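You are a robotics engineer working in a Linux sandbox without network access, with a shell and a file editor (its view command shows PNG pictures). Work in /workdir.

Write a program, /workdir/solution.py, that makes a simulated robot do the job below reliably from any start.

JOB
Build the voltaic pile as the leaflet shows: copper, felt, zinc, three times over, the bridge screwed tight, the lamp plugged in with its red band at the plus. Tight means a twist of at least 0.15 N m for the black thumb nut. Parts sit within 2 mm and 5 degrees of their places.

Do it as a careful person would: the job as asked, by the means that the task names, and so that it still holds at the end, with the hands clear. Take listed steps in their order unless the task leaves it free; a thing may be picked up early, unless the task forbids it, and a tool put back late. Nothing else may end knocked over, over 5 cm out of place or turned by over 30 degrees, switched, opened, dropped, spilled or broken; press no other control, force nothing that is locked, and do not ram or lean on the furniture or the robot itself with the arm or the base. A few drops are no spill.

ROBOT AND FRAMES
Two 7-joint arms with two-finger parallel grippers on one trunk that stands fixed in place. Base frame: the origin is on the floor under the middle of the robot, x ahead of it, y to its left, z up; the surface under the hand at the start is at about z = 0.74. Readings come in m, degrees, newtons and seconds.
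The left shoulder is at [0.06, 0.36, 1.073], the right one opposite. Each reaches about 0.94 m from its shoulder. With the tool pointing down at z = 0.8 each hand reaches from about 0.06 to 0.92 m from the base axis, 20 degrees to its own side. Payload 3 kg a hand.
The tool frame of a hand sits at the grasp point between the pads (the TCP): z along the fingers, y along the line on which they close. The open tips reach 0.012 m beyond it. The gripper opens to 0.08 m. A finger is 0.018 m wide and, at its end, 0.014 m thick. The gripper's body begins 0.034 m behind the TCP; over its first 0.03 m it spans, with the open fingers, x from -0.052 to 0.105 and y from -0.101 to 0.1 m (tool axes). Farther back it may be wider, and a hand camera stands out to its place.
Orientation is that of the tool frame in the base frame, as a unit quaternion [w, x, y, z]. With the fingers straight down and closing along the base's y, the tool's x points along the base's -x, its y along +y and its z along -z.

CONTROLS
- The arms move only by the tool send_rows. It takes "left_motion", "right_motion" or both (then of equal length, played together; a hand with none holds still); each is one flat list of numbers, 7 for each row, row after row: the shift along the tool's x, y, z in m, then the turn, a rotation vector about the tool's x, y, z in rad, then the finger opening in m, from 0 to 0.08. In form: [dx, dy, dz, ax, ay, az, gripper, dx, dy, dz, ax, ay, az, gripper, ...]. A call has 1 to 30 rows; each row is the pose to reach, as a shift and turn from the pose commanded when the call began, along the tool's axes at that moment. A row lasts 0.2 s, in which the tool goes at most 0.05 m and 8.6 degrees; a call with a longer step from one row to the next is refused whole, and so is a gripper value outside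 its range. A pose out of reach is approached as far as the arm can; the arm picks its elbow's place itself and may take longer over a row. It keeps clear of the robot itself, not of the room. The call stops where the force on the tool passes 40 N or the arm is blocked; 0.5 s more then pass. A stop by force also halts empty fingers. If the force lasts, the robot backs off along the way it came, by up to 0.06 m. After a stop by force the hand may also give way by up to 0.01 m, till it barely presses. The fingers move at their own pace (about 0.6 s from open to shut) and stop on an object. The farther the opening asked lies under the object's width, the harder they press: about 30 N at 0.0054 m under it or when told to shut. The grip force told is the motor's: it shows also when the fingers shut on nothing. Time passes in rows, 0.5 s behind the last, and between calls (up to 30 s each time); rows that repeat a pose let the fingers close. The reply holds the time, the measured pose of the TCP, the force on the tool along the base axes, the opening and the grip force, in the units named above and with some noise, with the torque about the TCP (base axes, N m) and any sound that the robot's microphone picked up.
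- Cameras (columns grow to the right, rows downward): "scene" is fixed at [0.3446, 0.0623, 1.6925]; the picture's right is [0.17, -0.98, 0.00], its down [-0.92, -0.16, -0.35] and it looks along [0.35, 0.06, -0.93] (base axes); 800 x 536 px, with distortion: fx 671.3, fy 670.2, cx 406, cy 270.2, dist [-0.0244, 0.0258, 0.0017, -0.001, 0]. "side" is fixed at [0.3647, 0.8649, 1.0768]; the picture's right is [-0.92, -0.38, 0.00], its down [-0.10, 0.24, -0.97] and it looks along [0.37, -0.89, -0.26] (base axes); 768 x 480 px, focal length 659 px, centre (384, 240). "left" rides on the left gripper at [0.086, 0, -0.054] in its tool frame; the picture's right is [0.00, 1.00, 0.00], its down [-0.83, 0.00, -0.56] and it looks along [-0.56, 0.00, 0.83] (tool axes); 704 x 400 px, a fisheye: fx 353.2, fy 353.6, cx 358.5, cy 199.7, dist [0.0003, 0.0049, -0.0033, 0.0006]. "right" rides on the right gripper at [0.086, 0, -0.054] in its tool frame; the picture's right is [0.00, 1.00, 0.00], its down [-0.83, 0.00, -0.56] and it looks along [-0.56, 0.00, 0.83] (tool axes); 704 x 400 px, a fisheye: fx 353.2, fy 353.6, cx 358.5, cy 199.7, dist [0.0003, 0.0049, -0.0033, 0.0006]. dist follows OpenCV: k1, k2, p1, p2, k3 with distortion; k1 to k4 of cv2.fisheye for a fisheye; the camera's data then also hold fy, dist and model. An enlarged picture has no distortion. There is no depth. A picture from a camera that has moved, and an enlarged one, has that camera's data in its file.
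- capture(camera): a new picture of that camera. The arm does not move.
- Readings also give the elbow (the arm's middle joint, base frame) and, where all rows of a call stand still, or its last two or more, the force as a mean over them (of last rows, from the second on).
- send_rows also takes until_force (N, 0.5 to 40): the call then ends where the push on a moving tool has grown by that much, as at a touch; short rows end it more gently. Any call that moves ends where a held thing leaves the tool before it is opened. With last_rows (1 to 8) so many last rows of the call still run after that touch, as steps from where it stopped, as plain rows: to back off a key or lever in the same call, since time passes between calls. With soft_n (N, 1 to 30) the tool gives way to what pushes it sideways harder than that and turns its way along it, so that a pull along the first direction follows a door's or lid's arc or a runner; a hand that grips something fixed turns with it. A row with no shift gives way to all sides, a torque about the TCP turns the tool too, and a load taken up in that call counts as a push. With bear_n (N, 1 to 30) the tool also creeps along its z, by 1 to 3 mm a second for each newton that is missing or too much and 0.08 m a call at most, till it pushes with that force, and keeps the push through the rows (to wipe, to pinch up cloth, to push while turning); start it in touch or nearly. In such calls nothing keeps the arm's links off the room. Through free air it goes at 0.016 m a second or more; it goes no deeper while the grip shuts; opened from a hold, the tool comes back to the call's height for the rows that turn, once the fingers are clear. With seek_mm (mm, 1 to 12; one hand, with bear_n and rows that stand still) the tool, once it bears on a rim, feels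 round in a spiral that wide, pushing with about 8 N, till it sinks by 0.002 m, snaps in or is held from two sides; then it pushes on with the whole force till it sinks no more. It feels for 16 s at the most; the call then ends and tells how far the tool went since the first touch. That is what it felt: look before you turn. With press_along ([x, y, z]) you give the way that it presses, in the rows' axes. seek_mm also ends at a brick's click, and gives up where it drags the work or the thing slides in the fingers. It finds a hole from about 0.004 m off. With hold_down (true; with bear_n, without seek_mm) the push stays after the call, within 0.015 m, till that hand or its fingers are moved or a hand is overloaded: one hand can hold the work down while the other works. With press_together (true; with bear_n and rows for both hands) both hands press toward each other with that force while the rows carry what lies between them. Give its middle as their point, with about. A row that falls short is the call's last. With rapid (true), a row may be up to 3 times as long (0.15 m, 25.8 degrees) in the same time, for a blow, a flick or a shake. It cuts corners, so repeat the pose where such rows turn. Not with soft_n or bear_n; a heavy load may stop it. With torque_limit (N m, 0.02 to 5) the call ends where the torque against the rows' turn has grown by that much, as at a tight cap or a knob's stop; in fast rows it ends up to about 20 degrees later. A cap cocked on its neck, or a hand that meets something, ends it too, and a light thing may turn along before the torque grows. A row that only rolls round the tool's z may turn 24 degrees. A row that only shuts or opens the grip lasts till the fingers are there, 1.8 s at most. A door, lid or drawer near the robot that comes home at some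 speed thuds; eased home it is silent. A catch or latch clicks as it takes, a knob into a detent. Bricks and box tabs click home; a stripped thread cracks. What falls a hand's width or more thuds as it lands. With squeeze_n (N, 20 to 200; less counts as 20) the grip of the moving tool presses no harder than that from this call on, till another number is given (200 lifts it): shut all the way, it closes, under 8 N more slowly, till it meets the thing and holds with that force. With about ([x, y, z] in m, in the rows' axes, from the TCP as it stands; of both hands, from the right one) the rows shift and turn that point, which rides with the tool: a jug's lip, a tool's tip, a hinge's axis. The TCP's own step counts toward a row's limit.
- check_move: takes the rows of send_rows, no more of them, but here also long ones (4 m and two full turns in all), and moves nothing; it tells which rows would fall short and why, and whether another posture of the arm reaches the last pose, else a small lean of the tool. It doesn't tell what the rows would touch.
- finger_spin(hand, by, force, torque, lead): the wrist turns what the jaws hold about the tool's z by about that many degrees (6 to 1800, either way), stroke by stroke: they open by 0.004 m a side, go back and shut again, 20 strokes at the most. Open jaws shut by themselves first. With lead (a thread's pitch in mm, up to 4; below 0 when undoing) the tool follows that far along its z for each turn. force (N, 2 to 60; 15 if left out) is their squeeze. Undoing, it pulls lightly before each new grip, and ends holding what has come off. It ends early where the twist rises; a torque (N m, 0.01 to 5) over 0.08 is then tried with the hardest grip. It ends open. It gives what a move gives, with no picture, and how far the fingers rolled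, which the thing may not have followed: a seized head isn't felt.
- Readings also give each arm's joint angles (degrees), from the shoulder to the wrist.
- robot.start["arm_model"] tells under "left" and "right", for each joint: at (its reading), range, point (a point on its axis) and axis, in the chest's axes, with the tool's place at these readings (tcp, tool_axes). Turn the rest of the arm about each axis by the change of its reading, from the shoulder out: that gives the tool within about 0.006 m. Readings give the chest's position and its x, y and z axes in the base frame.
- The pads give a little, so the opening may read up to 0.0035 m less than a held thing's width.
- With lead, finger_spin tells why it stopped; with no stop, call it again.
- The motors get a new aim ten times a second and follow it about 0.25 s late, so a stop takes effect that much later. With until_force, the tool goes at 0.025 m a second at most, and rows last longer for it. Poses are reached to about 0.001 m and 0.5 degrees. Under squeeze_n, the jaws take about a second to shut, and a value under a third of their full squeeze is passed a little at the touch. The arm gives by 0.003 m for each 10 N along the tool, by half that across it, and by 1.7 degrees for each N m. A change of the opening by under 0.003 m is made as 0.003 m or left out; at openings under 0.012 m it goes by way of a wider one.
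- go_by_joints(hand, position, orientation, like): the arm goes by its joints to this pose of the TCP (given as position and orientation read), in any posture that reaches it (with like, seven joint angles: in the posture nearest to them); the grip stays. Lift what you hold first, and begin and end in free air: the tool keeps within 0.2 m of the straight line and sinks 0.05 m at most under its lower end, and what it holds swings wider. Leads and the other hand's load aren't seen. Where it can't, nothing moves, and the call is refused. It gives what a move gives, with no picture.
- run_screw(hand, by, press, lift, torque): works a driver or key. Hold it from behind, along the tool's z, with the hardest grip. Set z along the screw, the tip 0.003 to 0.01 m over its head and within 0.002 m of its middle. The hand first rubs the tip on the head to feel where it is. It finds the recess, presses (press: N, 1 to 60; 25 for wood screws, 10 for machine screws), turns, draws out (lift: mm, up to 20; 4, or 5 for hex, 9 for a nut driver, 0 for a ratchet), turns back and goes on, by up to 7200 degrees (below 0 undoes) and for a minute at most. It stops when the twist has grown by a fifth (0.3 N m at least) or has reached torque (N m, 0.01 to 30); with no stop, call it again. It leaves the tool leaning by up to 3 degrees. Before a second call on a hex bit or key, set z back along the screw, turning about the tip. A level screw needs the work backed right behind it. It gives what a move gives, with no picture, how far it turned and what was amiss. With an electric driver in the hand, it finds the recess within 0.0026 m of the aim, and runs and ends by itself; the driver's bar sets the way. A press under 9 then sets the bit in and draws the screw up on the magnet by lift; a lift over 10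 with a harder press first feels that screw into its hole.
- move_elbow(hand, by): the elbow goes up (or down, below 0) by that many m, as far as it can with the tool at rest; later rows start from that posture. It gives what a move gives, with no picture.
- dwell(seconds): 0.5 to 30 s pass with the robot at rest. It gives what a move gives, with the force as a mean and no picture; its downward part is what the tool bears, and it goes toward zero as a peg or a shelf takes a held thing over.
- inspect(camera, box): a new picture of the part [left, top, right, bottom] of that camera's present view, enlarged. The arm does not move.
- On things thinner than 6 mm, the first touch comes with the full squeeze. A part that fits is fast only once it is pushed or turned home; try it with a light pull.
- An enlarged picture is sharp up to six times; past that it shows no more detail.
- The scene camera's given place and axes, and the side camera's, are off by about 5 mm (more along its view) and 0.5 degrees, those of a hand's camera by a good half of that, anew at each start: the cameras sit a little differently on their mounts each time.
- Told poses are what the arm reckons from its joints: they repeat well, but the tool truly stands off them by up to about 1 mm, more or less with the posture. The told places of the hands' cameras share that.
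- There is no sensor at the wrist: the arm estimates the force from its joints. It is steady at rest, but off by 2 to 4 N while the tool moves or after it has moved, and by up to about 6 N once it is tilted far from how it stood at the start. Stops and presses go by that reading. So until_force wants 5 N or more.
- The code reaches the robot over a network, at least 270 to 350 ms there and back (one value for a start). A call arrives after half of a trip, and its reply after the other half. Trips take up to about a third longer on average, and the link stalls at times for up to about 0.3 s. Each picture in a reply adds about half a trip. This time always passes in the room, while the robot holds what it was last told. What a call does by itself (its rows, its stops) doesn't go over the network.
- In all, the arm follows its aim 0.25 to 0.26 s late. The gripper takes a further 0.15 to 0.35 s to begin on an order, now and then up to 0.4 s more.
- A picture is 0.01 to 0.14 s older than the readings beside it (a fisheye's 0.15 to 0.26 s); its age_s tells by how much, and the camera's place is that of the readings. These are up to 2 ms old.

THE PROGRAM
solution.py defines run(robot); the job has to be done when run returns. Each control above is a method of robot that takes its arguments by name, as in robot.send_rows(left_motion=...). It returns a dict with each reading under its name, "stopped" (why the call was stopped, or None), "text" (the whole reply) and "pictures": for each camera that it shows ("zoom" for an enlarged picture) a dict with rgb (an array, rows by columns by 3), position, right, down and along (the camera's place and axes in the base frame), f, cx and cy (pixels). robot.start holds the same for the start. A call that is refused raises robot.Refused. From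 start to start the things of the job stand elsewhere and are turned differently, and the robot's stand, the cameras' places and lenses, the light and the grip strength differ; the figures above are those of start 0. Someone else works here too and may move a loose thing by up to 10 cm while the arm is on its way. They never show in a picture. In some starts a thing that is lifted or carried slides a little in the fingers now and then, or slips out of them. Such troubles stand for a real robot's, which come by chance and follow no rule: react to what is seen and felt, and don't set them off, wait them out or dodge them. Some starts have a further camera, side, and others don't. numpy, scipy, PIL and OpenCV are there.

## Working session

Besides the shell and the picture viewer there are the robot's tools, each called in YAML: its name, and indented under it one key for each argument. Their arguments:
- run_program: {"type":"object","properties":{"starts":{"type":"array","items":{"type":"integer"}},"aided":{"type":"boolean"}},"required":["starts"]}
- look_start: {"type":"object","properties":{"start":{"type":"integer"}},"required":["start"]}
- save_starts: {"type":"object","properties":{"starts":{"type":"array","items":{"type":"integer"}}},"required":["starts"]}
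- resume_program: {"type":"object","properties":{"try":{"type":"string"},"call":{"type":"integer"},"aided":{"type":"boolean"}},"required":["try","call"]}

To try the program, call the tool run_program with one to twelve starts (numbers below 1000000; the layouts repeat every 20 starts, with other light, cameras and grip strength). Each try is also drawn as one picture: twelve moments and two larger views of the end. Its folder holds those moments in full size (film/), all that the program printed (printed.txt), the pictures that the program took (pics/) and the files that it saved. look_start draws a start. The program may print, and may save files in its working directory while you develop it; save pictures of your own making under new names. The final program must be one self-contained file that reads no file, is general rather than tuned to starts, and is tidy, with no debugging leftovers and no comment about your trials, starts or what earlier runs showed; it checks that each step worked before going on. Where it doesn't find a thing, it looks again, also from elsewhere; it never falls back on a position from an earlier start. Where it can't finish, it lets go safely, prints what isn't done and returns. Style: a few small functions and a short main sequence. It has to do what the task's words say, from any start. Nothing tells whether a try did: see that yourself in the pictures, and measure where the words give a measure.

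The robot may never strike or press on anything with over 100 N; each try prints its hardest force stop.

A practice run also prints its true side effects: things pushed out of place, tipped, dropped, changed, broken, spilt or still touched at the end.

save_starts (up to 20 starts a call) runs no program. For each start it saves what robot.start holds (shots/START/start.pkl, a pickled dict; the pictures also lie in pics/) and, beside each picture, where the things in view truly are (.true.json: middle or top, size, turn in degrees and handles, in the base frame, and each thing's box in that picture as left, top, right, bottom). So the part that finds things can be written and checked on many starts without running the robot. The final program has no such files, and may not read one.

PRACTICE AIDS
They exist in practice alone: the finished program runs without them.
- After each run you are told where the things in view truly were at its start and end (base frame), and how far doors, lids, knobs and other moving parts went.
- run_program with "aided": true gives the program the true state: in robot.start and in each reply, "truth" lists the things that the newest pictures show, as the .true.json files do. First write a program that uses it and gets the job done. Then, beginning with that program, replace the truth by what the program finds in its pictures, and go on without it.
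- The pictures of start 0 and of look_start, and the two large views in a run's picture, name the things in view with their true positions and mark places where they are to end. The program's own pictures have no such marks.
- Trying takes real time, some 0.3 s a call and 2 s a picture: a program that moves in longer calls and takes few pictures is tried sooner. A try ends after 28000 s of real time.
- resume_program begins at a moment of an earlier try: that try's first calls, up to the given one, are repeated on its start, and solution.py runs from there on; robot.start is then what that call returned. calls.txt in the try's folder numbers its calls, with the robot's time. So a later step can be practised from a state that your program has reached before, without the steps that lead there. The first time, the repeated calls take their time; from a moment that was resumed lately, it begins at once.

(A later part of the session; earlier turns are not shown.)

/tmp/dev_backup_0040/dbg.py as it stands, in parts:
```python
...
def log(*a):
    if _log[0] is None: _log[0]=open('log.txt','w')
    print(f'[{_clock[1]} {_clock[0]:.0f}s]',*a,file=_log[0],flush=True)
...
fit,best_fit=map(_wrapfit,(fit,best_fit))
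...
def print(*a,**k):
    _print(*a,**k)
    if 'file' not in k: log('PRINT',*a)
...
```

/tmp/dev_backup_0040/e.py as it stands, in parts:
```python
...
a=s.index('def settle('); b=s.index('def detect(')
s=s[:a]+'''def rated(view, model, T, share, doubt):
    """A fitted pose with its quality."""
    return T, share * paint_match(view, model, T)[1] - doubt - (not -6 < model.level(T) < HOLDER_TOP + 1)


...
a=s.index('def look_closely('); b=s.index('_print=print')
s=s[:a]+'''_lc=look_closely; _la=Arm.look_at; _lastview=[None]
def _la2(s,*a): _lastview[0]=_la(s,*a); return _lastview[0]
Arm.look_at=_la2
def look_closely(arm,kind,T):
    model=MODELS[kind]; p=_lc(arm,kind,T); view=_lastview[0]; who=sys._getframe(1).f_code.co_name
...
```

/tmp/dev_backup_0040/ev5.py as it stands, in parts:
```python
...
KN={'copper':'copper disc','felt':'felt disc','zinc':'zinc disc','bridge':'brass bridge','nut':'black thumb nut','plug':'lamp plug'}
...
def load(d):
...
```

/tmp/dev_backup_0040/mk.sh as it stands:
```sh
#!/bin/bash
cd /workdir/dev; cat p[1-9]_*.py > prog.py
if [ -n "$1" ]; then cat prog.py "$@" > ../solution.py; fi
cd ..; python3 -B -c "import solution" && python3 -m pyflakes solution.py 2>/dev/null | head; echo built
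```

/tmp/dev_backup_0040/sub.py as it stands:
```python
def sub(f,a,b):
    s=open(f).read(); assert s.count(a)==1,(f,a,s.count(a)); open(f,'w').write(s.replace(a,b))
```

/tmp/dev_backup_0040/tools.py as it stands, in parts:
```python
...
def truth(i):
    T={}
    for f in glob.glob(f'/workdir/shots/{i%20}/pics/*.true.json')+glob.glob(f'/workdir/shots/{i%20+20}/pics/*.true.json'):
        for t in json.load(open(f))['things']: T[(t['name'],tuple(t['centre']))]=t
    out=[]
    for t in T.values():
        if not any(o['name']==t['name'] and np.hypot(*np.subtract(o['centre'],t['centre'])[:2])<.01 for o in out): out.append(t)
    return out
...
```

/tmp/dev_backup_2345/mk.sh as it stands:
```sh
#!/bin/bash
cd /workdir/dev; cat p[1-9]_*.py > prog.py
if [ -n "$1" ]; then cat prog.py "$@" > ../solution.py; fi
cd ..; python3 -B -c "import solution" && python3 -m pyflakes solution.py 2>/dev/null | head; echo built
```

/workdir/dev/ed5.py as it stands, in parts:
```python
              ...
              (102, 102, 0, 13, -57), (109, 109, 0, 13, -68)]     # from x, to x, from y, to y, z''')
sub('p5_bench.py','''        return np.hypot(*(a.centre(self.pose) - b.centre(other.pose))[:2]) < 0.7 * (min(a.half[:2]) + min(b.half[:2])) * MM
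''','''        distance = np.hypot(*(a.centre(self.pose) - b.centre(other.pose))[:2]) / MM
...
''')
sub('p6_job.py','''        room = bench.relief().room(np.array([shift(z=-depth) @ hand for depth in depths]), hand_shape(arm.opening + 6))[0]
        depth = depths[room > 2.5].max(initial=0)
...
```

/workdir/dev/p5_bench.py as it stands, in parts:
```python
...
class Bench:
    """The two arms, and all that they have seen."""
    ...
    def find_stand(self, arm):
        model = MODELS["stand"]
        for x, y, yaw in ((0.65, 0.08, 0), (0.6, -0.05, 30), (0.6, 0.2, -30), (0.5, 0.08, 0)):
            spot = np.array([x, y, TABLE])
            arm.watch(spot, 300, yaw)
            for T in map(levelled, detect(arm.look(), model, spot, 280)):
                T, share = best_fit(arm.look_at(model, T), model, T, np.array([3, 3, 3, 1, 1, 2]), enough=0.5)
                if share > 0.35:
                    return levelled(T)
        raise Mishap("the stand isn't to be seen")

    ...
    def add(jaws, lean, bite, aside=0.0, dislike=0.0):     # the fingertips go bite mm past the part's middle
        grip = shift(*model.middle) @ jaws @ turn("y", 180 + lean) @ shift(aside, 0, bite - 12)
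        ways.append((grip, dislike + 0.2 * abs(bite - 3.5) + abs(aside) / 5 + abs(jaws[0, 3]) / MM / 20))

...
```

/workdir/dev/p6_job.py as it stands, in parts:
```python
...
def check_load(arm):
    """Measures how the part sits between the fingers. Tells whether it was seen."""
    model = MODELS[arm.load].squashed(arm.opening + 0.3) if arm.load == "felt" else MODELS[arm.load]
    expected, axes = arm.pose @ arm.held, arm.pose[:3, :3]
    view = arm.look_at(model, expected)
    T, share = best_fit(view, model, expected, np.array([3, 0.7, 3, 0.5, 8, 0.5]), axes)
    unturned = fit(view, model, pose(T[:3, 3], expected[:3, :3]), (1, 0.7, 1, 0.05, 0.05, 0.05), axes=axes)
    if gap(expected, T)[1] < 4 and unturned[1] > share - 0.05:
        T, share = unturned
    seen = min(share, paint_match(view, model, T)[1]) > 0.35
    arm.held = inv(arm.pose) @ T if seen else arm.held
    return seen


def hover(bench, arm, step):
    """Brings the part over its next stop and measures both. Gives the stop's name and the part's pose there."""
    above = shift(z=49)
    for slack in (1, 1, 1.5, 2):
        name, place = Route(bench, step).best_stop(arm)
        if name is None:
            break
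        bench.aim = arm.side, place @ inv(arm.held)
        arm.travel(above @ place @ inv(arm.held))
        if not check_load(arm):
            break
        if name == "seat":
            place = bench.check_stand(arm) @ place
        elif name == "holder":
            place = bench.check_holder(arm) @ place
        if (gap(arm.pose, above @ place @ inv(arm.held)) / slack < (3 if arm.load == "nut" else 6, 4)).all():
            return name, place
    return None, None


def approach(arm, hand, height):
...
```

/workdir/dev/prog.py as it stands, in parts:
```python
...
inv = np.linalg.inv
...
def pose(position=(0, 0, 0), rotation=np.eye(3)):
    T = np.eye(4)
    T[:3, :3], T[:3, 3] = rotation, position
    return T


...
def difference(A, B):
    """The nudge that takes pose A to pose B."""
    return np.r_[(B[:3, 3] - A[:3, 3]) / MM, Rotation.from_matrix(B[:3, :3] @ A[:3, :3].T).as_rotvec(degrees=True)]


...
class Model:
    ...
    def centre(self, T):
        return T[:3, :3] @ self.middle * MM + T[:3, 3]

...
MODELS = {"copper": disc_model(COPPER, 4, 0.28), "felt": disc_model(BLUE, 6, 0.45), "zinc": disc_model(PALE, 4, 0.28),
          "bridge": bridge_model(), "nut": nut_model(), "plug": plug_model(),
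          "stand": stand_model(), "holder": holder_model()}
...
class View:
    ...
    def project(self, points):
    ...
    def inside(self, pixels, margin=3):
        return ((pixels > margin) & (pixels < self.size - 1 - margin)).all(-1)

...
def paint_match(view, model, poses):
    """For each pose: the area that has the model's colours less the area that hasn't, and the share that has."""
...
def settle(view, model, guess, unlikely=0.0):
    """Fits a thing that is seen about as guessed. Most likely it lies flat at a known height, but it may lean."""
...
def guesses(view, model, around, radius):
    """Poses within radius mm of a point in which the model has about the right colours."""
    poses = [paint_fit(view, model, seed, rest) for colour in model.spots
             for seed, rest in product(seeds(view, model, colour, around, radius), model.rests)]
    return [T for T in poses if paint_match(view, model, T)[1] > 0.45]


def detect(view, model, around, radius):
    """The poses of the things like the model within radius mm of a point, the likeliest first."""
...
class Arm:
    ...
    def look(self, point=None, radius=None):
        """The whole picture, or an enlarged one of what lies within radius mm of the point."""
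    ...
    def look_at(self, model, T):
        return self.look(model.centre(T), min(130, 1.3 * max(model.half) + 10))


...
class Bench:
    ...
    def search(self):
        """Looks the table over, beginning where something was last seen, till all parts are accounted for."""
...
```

```bash
cd /workdir/dev; python3 - <<'EOF'
from sub import sub
sub('p5_bench.py','''            for T in map(levelled, detect(arm.look(), model, spot, 280)):
                T, share = best_fit(arm.look_at(model, T), model, T, np.array([3, 3, 3, 1, 1, 2]), enough=0.5)
                if share > 0.35:
''','''            for T in guesses(arm.look(), model, spot, 280):
                T, share = best_fit(arm.look_at(model, T), model, T, np.array([5, 5, 3, 1, 1, 2]), enough=0.8)
                if share > 0.45:
''')
EOF
cat > refind.py <<'EOF'
_cs=Bench.check_stand; _done=set()
def _cs2(b,arm):
    n=len(b.placed)
    if n in(4,9,11,12) and n not in _done and arm.load:
        _done.add(n); old=b.stand.copy(); b.stand=b.find_stand(arm); b.stand[2,3]=old[2,3]; log('PRINT refound',difference(old,b.stand).round(1)); return b.stand@inv(old)
    return _cs(b,arm)
Bench.check_stand=_cs2
EOF
./mk.sh dbg.py refind.py
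```

```text
built
```

run_program:
  starts: [152,157,131]

```text
start 152: the program ran to its end; ended at 1177 s after 381 calls; force stops 0; side effects: none; picture: runs/052_start152/film.png
truly, at the start (base frame, m): pile stand middle [0.648, 0.018, 0.78], turned -164.0 degrees; copper disc middle [0.799, 0.294, 0.759], turned -82.0 degrees; felt disc middle [0.656, 0.274, 0.76], turned -82.0 degrees; zinc disc middle [0.663, -0.171, 0.759], turned -91.0 degrees; copper disc middle [0.667, 0.199, 0.759], turned -82.0 degrees; felt disc middle [0.807, -0.172, 0.76], turned -90.0 degrees; zinc disc middle [0.738, 0.209, 0.759], turned -82.0 degrees; copper disc middle [0.735, -0.172, 0.759], turned -90.0 degrees; felt disc middle [0.809, 0.218, 0.76], turned -82.0 degrees; zinc disc middle [0.728, 0.284, 0.759], turned -82.0 degrees; brass bridge middle [0.785, -0.24, 0.759], turned 0.0 degrees; black thumb nut middle [0.832, -0.29, 0.755], turned -121.0 degrees; black thumb nut middle [0.756, -0.295, 0.755], turned 116.0 degrees; lamp plug middle [0.642, -0.205, 0.758], turned 58.0 degrees; fittings board middle [0.735, -0.225, 0.753], turned -90.0 degrees; disc board middle [0.733, 0.246, 0.75], turned -82.0 degrees
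truly, at the end (base frame, m): pile stand middle [0.648, 0.018, 0.78], turned -164.0 degrees; copper disc middle [0.707, 0.036, 0.795], turned -112.0 degrees; felt disc middle [0.707, 0.036, 0.772], turned -109.0 degrees; zinc disc middle [0.707, 0.036, 0.791], turned -70.0 degrees; copper disc middle [0.708, 0.036, 0.781], turned -92.0 degrees; felt disc middle [0.707, 0.036, 0.8], turned -53.0 degrees; zinc disc middle [0.707, 0.036, 0.777], turned -96.0 degrees; copper disc middle [0.707, 0.036, 0.767], turned -78.0 degrees; felt disc middle [0.708, 0.036, 0.786], turned -115.0 degrees; zinc disc middle [0.707, 0.036, 0.805], turned -112.0 degrees; brass bridge middle [0.672, 0.026, 0.809], turned 16.0 degrees; black thumb nut middle [0.636, 0.015, 0.818], turned -9.0 degrees; black thumb nut middle [0.707, 0.036, 0.818], turned -129.0 degrees; lamp plug middle [0.573, -0.003, 0.771], turned -164.0 degrees; orange t-shirt middle [0.689, 0.597, 0.771], its own corners (two of the hem, then the upper outer ends) [[0.721, 0.608, 0.749], [0.695, 0.615, 0.741], [0.631, 0.683, 0.741], [0.716, 0.497, 0.742]], the middle of its top edge [0.645, 0.58, 0.742], 21% lying open
Step 12: the fingers didn't close well on the nut.
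The pile is built.

start 157: the program ran to its end; ended at 1246 s after 408 calls; force stops 0; side effects: none; picture: runs/052_start157/film.png
truly, at the start (base frame, m): pile stand middle [0.552, 0.097, 0.78], turned 161.0 degrees; copper disc middle [0.718, 0.335, 0.759], turned -92.0 degrees; felt disc middle [0.574, 0.341, 0.76], turned -92.0 degrees; zinc disc middle [0.575, -0.125, 0.759], turned -91.0 degrees; copper disc middle [0.571, 0.265, 0.759], turned -92.0 degrees; felt disc middle [0.719, -0.128, 0.76], turned -91.0 degrees; zinc disc middle [0.643, 0.262, 0.759], turned -92.0 degrees; copper disc middle [0.647, -0.127, 0.759], turned -91.0 degrees; felt disc middle [0.715, 0.259, 0.76], turned -92.0 degrees; zinc disc middle [0.646, 0.338, 0.759], turned -92.0 degrees; brass bridge middle [0.696, -0.196, 0.759], turned -1.0 degrees; black thumb nut middle [0.693, -0.244, 0.755], turned 46.0 degrees; black thumb nut middle [0.635, -0.249, 0.755], turned -91.0 degrees; lamp plug middle [0.52, -0.238, 0.755], turned 179.0 degrees; disc board middle [0.645, 0.3, 0.75], turned -92.0 degrees; fittings board middle [0.646, -0.18, 0.753], turned -91.0 degrees
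truly, at the end (base frame, m): pile stand middle [0.552, 0.097, 0.78], turned 161.0 degrees; copper disc middle [0.611, 0.076, 0.795], turned -134.0 degrees; felt disc middle [0.61, 0.076, 0.772], turned -131.0 degrees; zinc disc middle [0.61, 0.077, 0.777], turned -76.0 degrees; copper disc middle [0.61, 0.077, 0.781], turned -113.0 degrees; felt disc middle [0.611, 0.076, 0.8], turned -55.0 degrees; zinc disc middle [0.61, 0.077, 0.791], turned -115.0 degrees; copper disc middle [0.61, 0.076, 0.767], turned -70.0 degrees; felt disc middle [0.61, 0.077, 0.786], turned -128.0 degrees; zinc disc middle [0.61, 0.077, 0.804], turned -131.0 degrees; brass bridge middle [0.576, 0.089, 0.809], turned 161.0 degrees; black thumb nut middle [0.61, 0.077, 0.818], turned 136.0 degrees; black thumb nut middle [0.54, 0.101, 0.818], turned 78.0 degrees; lamp plug middle [0.478, 0.122, 0.771], turned 161.0 degrees; orange t-shirt middle [0.589, 0.647, 0.771], its own corners (two of the hem, then the upper outer ends) [[0.621, 0.658, 0.749], [0.595, 0.665, 0.741], [0.531, 0.733, 0.741], [0.616, 0.547, 0.742]], the middle of its top edge [0.545, 0.63, 0.742], 21% lying open; disc board middle [0.645, 0.3, 0.75], turned -92.0 degrees
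The pile is built.

start 131: the program ran to its end; ended at 1165 s after 367 calls; force stops 0; side effects: none; picture: runs/052_start131/film.png
truly, at the start (base frame, m): pile stand middle [0.647, -0.002, 0.78], turned -169.0 degrees; copper disc middle [0.711, 0.305, 0.759], turned -91.0 degrees; felt disc middle [0.567, 0.308, 0.76], turned -91.0 degrees; zinc disc middle [0.563, -0.172, 0.759], turned -90.0 degrees; copper disc middle [0.566, 0.232, 0.759], turned -91.0 degrees; felt disc middle [0.707, -0.172, 0.76], turned -90.0 degrees; zinc disc middle [0.638, 0.231, 0.759], turned -91.0 degrees; copper disc middle [0.635, -0.172, 0.759], turned -90.0 degrees; felt disc middle [0.71, 0.229, 0.76], turned -91.0 degrees; zinc disc middle [0.639, 0.307, 0.759], turned -91.0 degrees; brass bridge middle [0.685, -0.24, 0.759], turned 0.0 degrees; black thumb nut middle [0.7, -0.294, 0.755], turned -90.0 degrees; black thumb nut middle [0.625, -0.294, 0.755], turned -90.0 degrees; lamp plug middle [0.488, -0.224, 0.75], turned 20.0 degrees; disc board middle [0.638, 0.269, 0.75], turned -91.0 degrees; voltaic pile leaflet middle [0.891, 0.024, 0.873], turned -92.0 degrees
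truly, at the end (base frame, m): pile stand middle [0.646, -0.002, 0.78], turned -169.0 degrees; copper disc middle [0.707, 0.009, 0.781], turned -121.0 degrees; felt disc middle [0.707, 0.01, 0.772], turned -123.0 degrees; zinc disc middle [0.707, 0.01, 0.777], turned -88.0 degrees; copper disc middle [0.706, 0.01, 0.795], turned -116.0 degrees; felt disc middle [0.707, 0.01, 0.8], turned -61.0 degrees; zinc disc middle [0.707, 0.01, 0.791], turned -107.0 degrees; copper disc middle [0.707, 0.011, 0.767], turned -83.0 degrees; felt disc middle [0.707, 0.01, 0.786], turned -127.0 degrees; zinc disc middle [0.707, 0.01, 0.804], turned -113.0 degrees; brass bridge middle [0.671, 0.003, 0.809], turned 12.0 degrees; black thumb nut middle [0.634, -0.004, 0.818], turned 70.0 degrees; black thumb nut middle [0.707, 0.01, 0.818], turned 1.0 degrees; lamp plug middle [0.57, -0.017, 0.771], turned -169.0 degrees; orange t-shirt middle [0.589, 0.597, 0.771], its own corners (two of the hem, then the upper outer ends) [[0.621, 0.608, 0.749], [0.595, 0.615, 0.741], [0.531, 0.683, 0.741], [0.616, 0.497, 0.742]], the middle of its top edge [0.545, 0.58, 0.742], 21% lying open; fittings board middle [0.635, -0.225, 0.753], turned -90.0 degrees
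The pile is built.
```

```bash
cd /workdir; grep -h "find_stand\|refound" runs/052_*/log.txt | grep -v "do<" | cut -c1-130; cat > dev/marg.py <<'EOF'
import glob,re,collections,numpy as np,sys
D=collections.defaultdict(list)
for d in sorted(sum([glob.glob(f'/workdir/runs/{r}*') for r in sys.argv[1].split(',')],[])):
    for n,who,k,q,p in re.findall(r'\[(\d+) \d+s\]\s+fit (\w+) (\S+) .* q(-?[\d.]+) p([\d.]+) d',open(d+'/log.txt').read()):
        q,p=float(q),float(p); v=min(q,p) if who in('check_load','is_seated') else q
        D[who,k].append((v,d.split('/')[-1].replace('_start','/')+':'+n))
TH={'check_load':.35,'is_seated':.42,'pick_up':.27,'check_stand':.3,'check_holder':.5,'find_stand':.45,'scan':.45}
for key in sorted(D):
    v=sorted(D[key]); x=np.array([a for a,b in v])
    if key[0]=='scan': print(key,len(x),np.histogram(x,[-9,.25,.35,.45,.55,.65,.75,2])[0]); continue
    print(key,TH.get(key[0]),len(x),np.percentile(x,[2,10,50]).round(2),' '.join(f'{a:.2f}@{b}' for a,b in v[:4]))
EOF
python3 dev/marg.py 045,046,049,050,052
```

```text
[6 9s]   fit find_stand stand [649.1  -2.3 752.8] y-168.8 t0.2 q0.97 p0.89 d [-1.3 -5.  -7.2 -0.2  0.  -0.1]
[23 43s]   fit find_stand stand [646.8  -0.3 757.3] y-168.4 t0.2 q1.00 p0.87 d [ 0.3  2.  -2.7  0.2 -0.1 -0.2]
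[159 363s]   fit find_stand stand [647.3  -2.2 759.9] y-168.5 t0.0 q0.91 p0.76 d [-0.8  1.6 -0.1 -0.  -0.   0.4]
[159 363s] PRINT refound [-0.   0.3  0.   0.  -0.   0. ]
[253 568s]   fit find_stand stand [645.8  -0.6 759.9] y-168.5 t0.1 q0.92 p0.78 d [-1.8  2.1 -0.1 -0.1 -0.  -0. ]
[253 568s] PRINT refound [-1.2  1.8  0.   0.  -0.   0. ]
[300 847s]   fit find_stand stand [812.1 228.7 757. ] y-60.1 t0.5 q0.08 p0.57 d [12.9  9.9 -3.   0.5  0.1  2.5]
[301 847s]   fit find_stand stand [645.8  -0.6 759.9] y-168.6 t0.2 q0.95 p0.79 d [ 0.2  2.8 -0.1 -0.2 -0.   0.4]
[301 847s] PRINT refound [-0.4  0.1  0.   0.  -0.  -0.1]
[354 1136s]   fit find_stand stand [645.2  -0.7 759.9] y-168.6 t0.1 q0.94 p0.80 d [-0.5  1.9 -0.1 -0.  -0.   2. ]
[354 1136s] PRINT refound [-0.9  0.2  0.   0.   0.   0. ]
[6 9s]   fit find_stand stand [647.5  18.6 751.4] y-163.2 t0.4 q0.99 p0.90 d [-3.4 -3.8 -8.6  0.3  0.2 -0.3]
[23 41s]   fit find_stand stand [648.2  16.5 765.7] y-163.5 t0.4 q1.00 p0.88 d [-0.9 -1.1  5.7 -0.4 -0.2  0.3]
[155 336s]   fit find_stand stand [647.5  18.6 760.1] y-163.5 t0.1 q0.94 p0.76 d [ 1.3 -2.7  0.1  0.1 -0.  -0.3]
[155 336s] PRINT refound [ 0.   0.9  0.   0.  -0.1  0.1]
[251 545s]   fit find_stand stand [648.6  18.  760. ] y-163.8 t0.0 q0.87 p0.73 d [ 0.5 -0.2 -0.  -0.  -0.   1.5]
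[251 545s] PRINT refound [ 1.3  0.4  0.   0.  -0.1 -0.2]
[310 856s]   fit find_stand stand [828.4 219.5 762.2] y-53.7 t1.1 q0.09 p0.64 d [ 8.6  5.7  2.2 -1.   0.4 -0.2]
[311 856s]   fit find_stand stand [648.4  18.1 759.9] y-163.7 t0.3 q0.94 p0.80 d [ 8.   4.7 -0.1 -0.3 -0.1  0.2]
[311 856s] PRINT refound [-0.7  0.2  0.   0.  -0.   0.1]
[366 1142s]   fit find_stand stand [648.2  17.9 759.9] y-163.7 t0.2 q0.93 p0.83 d [-1.1  1.6 -0.1 -0.2 -0.1  1. ]
[366 1142s] PRINT refound [-0.5  0.1  0.   0.  -0.  -0. ]
[6 9s]   fit find_stand stand [551.8  98.5 767.3] y160.8 t0.2 q1.00 p0.74 d [-1.1 -1.9  7.3 -0.2 -0.1  1.5]
[24 44s]   fit find_stand stand [551.8  99.  759.2] y160.6 t0.2 q0.97 p0.88 d [ 0.1  3.6 -0.8  0.2  0.1 -0.9]
[162 360s]   fit find_stand stand [552.9  96.6 760.1] y160.9 t0.2 q0.99 p0.65 d [-0.7  3.8  0.1 -0.2  0.  -0.4]
[162 360s] PRINT refound [ 0.4  0.2  0.  -0.  -0.  -0. ]
[259 571s]   fit find_stand stand [551.   97.7 760.1] y160.6 t0.1 q0.93 p0.76 d [ 2.1  2.5  0.1  0.1  0.1 -0.6]
[259 571s] PRINT refound [-1.3  1.2  0.  -0.  -0.  -0.3]
[309 848s]   fit find_stand stand [831.9 178.3 765.1] y125.4 t1.8 q0.10 p0.62 d [-2.2 -2.   5.1 -1.7  0.5 -2.4]
[310 848s]   fit find_stand stand [551.   97.6 760.1] y160.7 t0.2 q0.90 p0.75 d [-1.   3.5  0.1  0.1  0.2 -0.2]
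[310 848s] PRINT refound [ 0.1  0.4  0.  -0.  -0.   0.1]
[389 1204s]   fit find_stand stand [552.2  96.1 760.3] y-19.0 t0.3 q0.29 p0.61 d [-0.8  4.   0.3  0.3 -0.1 -0.9]
[392 1208s]   fit find_stand stand [552.   96.3 759.9] y161.1 t0.2 q0.89 p0.73 d [-0.8  4.4 -0.1  0.1  0.1  0.5]
[392 1208s] PRINT refound [ 1.3 -0.7  0.  -0.  -0.   0.4]
('check_holder', 'holder') 0.5 71 [0.29 0.84 0.98] 0.25@050/142:440 0.29@050/141:376 0.30@052/157:366 0.33@045/136:340
('check_load', 'bridge') 0.35 76 [0.36 0.82 0.91] 0.05@050/149:242 0.06@050/149:242 0.65@050/143:247 0.72@046/120:249
('check_load', 'copper') 0.35 198 [0.74 0.79 0.94] 0.72@046/127:88 0.74@046/127:201 0.74@046/127:201 0.74@046/127:88
('check_load', 'felt') 0.35 204 [0.62 0.74 0.86] 0.56@050/141:108 0.57@046/125:168 0.58@045/130:213 0.61@045/134:158
('check_load', 'nut') 0.35 164 [0.55 0.74 0.8 ] 0.46@050/142:366 0.46@050/142:366 0.47@050/142:368 0.54@050/142:368
('check_load', 'plug') 0.35 206 [0.66 0.74 0.86] 0.63@049/139:325 0.65@046/125:367 0.65@050/142:439 0.65@050/144:387
('check_load', 'zinc') 0.35 198 [0.66 0.8  0.96] 0.57@050/141:127 0.57@050/141:127 0.65@050/142:119 0.65@050/142:119
('check_stand', 'stand') 0.3 442 [0.54 0.65 0.85] 0.45@046/124:406 0.48@050/144:388 0.51@045/130:429 0.51@050/142:463
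('find_stand', 'stand') 0.45 82 [0.1  0.91 0.98] 0.08@052/131:300 0.09@052/152:310 0.10@052/157:309 0.29@052/157:389
('is_seated', 'bridge') 0.42 35 [0.4  0.77 0.85] 0.37@050/140:278 0.41@046/120:256 0.76@045/131:258 0.76@050/141:269
('is_seated', 'copper') 0.42 99 [0.55 0.61 0.81] 0.52@050/145:91 0.54@052/131:88 0.55@049/133:150 0.55@049/137:106
('is_seated', 'felt') 0.42 100 [0.51 0.61 0.72] 0.36@050/141:224 0.46@046/122:159 0.51@050/149:162 0.52@046/120:165
('is_seated', 'nut') 0.42 66 [0.76 0.79 0.85] 0.69@046/122:311 0.76@046/123:278 0.76@050/143:279 0.76@050/148:290
('is_seated', 'plug') 0.42 34 [0.43 0.64 0.93] 0.38@050/147:356 0.45@049/128:364 0.54@050/148:378 0.63@050/143:375
('is_seated', 'zinc') 0.42 102 [0.13 0.75 0.85] 0.11@050/145:128 0.11@050/145:131 0.12@050/145:125 0.55@045/131:131
('pick_up', 'bridge') 0.27 44 [0.83 0.86 0.94] 0.81@050/149:251 0.83@046/121:249 0.84@049/133:261 0.85@045/130:241
('pick_up', 'copper') 0.27 101 [0.94 0.95 0.97] 0.93@049/137:92 0.93@049/139:85 0.94@045/136:150 0.94@046/124:137
('pick_up', 'felt') 0.27 100 [0.89 0.91 0.94] 0.87@046/125:101 0.89@050/144:104 0.89@052/131:93 0.90@045/136:114
('pick_up', 'nut') 0.27 87 [0.41 0.67 0.74] 0.00@045/130:276 0.00@049/138:295 0.57@050/142:377 0.60@050/142:338
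('pick_up', 'plug') 0.27 101 [0.53 0.69 0.84] 0.50@045/136:328 0.51@050/141:361 0.53@050/142:426 0.58@046/121:372
('pick_up', 'zinc') 0.27 108 [0.82 0.93 0.95] 0.68@050/145:139 0.82@050/145:263 0.82@052/152:169 0.84@049/132:112
('scan', 'bridge') 35 [ 0  0  0  0  0  8 27]
('scan', 'copper') 110 [ 4  2  2  1  3  1 97]
('scan', 'felt') 99 [ 0  0  0  1  1  2 95]
('scan', 'nut') 190 [65 38  8  1  0 19 59]
('scan', 'plug') 60 [19  3  1  0  2 10 25]
('scan', 'zinc') 143 [19 14  0  2  6  3 99]
```

```bash
cd /workdir/dev; sed -n '/step 10 bridge/,/step 11/p' ../runs/050_start149/log.txt | grep "fit\|STOP\|lay_down" | cut -c1-140; grep -h "fit is_seated bridge" ../runs/050_start140/log.txt ../runs/046_start120/log.txt | cut -c1-130; cat show.py; python3 show.py 4 350 050_start149:242,254 050_start140:278 046_start120:256
```

```text
[235 518s]   fit pick_up bridge [785.9 -89.9 756.5] y0.1 t0.0 q0.97 p1.00 d [ 2.  -0.6  0.   0.  -0.   0.1]
[239 530s] STOP bridge seat [728.8 157.9 824.9] y-36.4 t159.7
[242 536s]   fit check_load bridge [759.4 135.5 858. ] y-36.2 t0.2 q0.90 p0.06 d [ 0.2  0.  -0.3 -0.   0.   0.3]
[242 536s]   fit check_load bridge [759.5 135.4 857.9] y-36.4 t0.1 q0.90 p0.05 d [ 0.1 -0.1 -0.   0.   0.   0. ]
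[246 548s] L do<lay_down [469.7 199.8 784.4] F [0.4, 0.4, 2.6] o 20.8 38.5 {'until_force': 6}    E310
[251 556s]   fit pick_up bridge [494.9 189.6 739.9] y-20.6 t0.0 q0.81 p1.00 d [-2.6  0.6 -0.1  0.   0.   0.4]
[255 567s] STOP bridge seat [762.8 133.  822.2] y-36.4 t179.6
[258 573s]   fit check_load bridge [759.4 134.5 857.5] y-35.9 t0.2 q0.76 p1.00 d [ 1.  -1.1 -0.7  0.2  0.2  0. ]
[258 573s]   fit check_load bridge [759.5 134.3 857.2] y-36.0 t0.2 q0.79 p1.00 d [ 0.2 -0.2 -0.3  0.   0.   0. ]
[259 573s]   fit check_stand stand [738.9 150.9 759.9] y143.7 t0.1 q0.85 p0.60 d [ 0.1  0.3 -0.1 -0.   0.   0. ]
[265 585s]   fit is_seated bridge [759.7 135.5 806.2] y143.6 t1.2 q0.84 p0.99 d [ 0.8 -0.7 -0.3  0.7  1.1 -0.1]
[278 648s]   fit is_seated bridge [674.4 110.7 805.2] y117.8 t0.3 q0.84 p0.37 d [-0.5  1.2 -1.3 -0.2 -0.   1. ]
[281 652s]   fit is_seated bridge [674.8 109.6 805.7] y117.8 t0.6 q0.87 p0.96 d [ 0.3  0.2 -0.8  0.1  0.5  1. ]
[256 572s]   fit is_seated bridge [675.3 109.5 805.6] y116.9 t0.4 q0.83 p0.41 d [-1.3  1.  -0.9 -0.2 -0.4  0.2]
[259 575s]   fit is_seated bridge [675.5 108.7 805.9] y116.8 t0.3 q0.90 p0.97 d [-0.6  0.2 -0.6 -0.2  0.3  0.2]
import sys,glob,cv2
from tools import sheet
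ims=[]
for a in sys.argv[3:]:
    run,pats=a.split(':')
    for pat in pats.split(','):
        for x in sorted(glob.glob(f'/workdir/runs/{run}/o{pat}*.jpg') or glob.glob(f'/workdir/runs/{run}/{pat}')):
            i=cv2.imread(x)[...,::-1].copy(); cv2.putText(i,run[4:]+' '+x.split('/')[-1][:-4],(5,22),0,.7,(255,255,0),2); ims.append(i)
sheet(ims,int(sys.argv[1]),w=int(sys.argv[2]))
```

View /workdir/v/a.png

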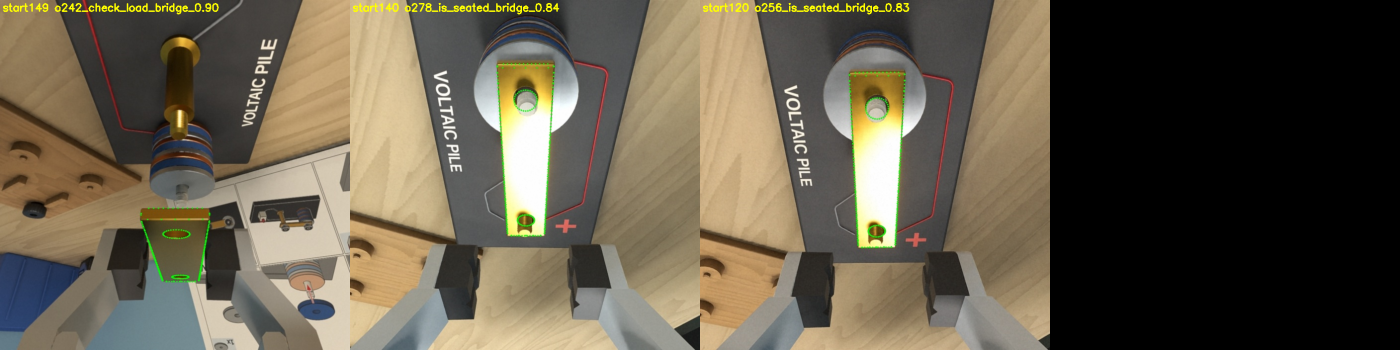

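```bash
cd /workdir/dev; export OMP_NUM_THREADS=1; python3 - <<'EOF'
from sub import sub
sub('p6_job.py','''    seen = min(share, paint_match(view, model, T)[1]) > 0.35
''','''    shiny = arm.load == "bridge"     # seen at a slant, it mirrors the room
    seen = share > 0.7 and shiny or min(share, paint_match(view, model, T)[1]) > 0.35
''')
sub('p6_job.py','''            return name, place
    return None, None
''','''            return name, place
    bench.failed.append(bench.aim)
    return None, None
''')
EOF
./mk.sh
cat > e21.py <<'EOF'
# best survey quality of each true part, per run
from ev5 import *
B=collections.defaultdict(list)
for d in sorted(sum([glob.glob(f'../runs/{r}*') for r in sys.argv[1].split(',')],[])):
    L,ps,view=load(d); i=int(d.split('start')[1]); TT=truth(i%20)
    n1=int(re.search(r'\[(\d+) \d+s\] ==== step 1 ',L)[1]); n0=int(re.findall(r'\[(\d+) \d+s\]\s+fit find_stand',L)[1])+9
    best=collections.defaultdict(list)
    for n in ps:
        if not n0<n<=n1: continue
        v=view(n); c=v.pose[:3,3]+v.pose[:3,2]*(P.TABLE-v.pose[2,3])/v.pose[2,2]
        if np.linalg.norm(c-v.pose[:3,3])*v.size[0]/v.focal[0]<.24: continue
        for k,name in KN.items():
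            for j,t in enumerate(TT):
                p=np.array(t['centre'])
                if t['name']==name and np.hypot(*(p-c)[:2])<.145 and v.inside(v.project(p),15):
                    m=P.MODELS[k]; qs=[q for T,q in (P.settle(v,m,g) for g in P.guesses(v,m,p,25)) if np.hypot(*(m.centre(T)-p)[:2])<.015]
                    best[k,j].append(max(qs,default=0))
    for (k,j),q in best.items(): B[k].append((round(max(q),2),i,len(q)))
for k in B: v=sorted(B[k]); print(k,len(v),np.percentile([a[0] for a in v],[10,50]),[(float(a),b,c) for a,b,c in v[:5]])
EOF
(python3 e21.py 045,046,049 > /tmp/a.txt 2>&1 &); python3 e21.py 050,052 > /tmp/b.txt 2>&1; sleep 45; cat /tmp/a.txt /tmp/b.txt | cut -c1-260
```

```text
built
copper 59 [0.9  0.92] [(0.86, 131, 2), (0.86, 138, 2), (0.89, 127, 1), (0.89, 132, 1), (0.89, 135, 2)]
felt 54 [0.91 0.92] [(0.89, 130, 2), (0.9, 123, 1), (0.9, 133, 1), (0.9, 138, 1), (0.9, 138, 2)]
bridge 20 [0.76 0.83] [(0.68, 130, 1), (0.75, 129, 1), (0.76, 124, 2), (0.78, 133, 2), (0.79, 137, 2)]
nut 40 [0.73 0.78] [(0.62, 130, 1), (0.67, 127, 1), (0.71, 127, 1), (0.71, 130, 1), (0.73, 125, 1)]
zinc 57 [0.89 0.94] [(0.8, 136, 1), (0.87, 122, 2), (0.87, 124, 1), (0.88, 124, 2), (0.88, 131, 1)]
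plug 20 [0.61 0.77] [(0.44, 139, 2), (0.45, 130, 1), (0.63, 136, 2), (0.68, 134, 1), (0.69, 121, 1)]
nut 26 [0.7  0.78] [(0.6, 147, 1), (0.61, 147, 1), (0.7, 145, 1), (0.71, 144, 1), (0.72, 152, 1)]
copper 38 [0.88 0.92] [(0.85, 131, 2), (0.86, 131, 1), (0.87, 152, 1), (0.88, 147, 1), (0.88, 148, 1)]
felt 35 [0.91 0.92] [(0.9, 131, 1), (0.9, 147, 2), (0.91, 140, 2), (0.91, 141, 1), (0.91, 144, 1)]
zinc 36 [0.89 0.94] [(0.86, 131, 1), (0.88, 144, 1), (0.89, 141, 2), (0.89, 142, 2), (0.89, 145, 2)]
bridge 13 [0.76 0.86] [(0.72, 149, 1), (0.76, 144, 2), (0.76, 152, 2), (0.78, 145, 1), (0.8, 142, 1)]
plug 13 [0.67 0.75] [(0.6, 144, 1), (0.67, 152, 2), (0.68, 147, 1), (0.71, 157, 2), (0.72, 140, 1)]
```

```bash
cd /workdir/dev; python3 - <<'EOF'
from sub import sub
sub('p6_job.py','seen = share > 0.7 and shiny or min(','seen = (shiny and share > 0.7) or min(')
EOF
./mk.sh dbg.py
```

```text
built
```

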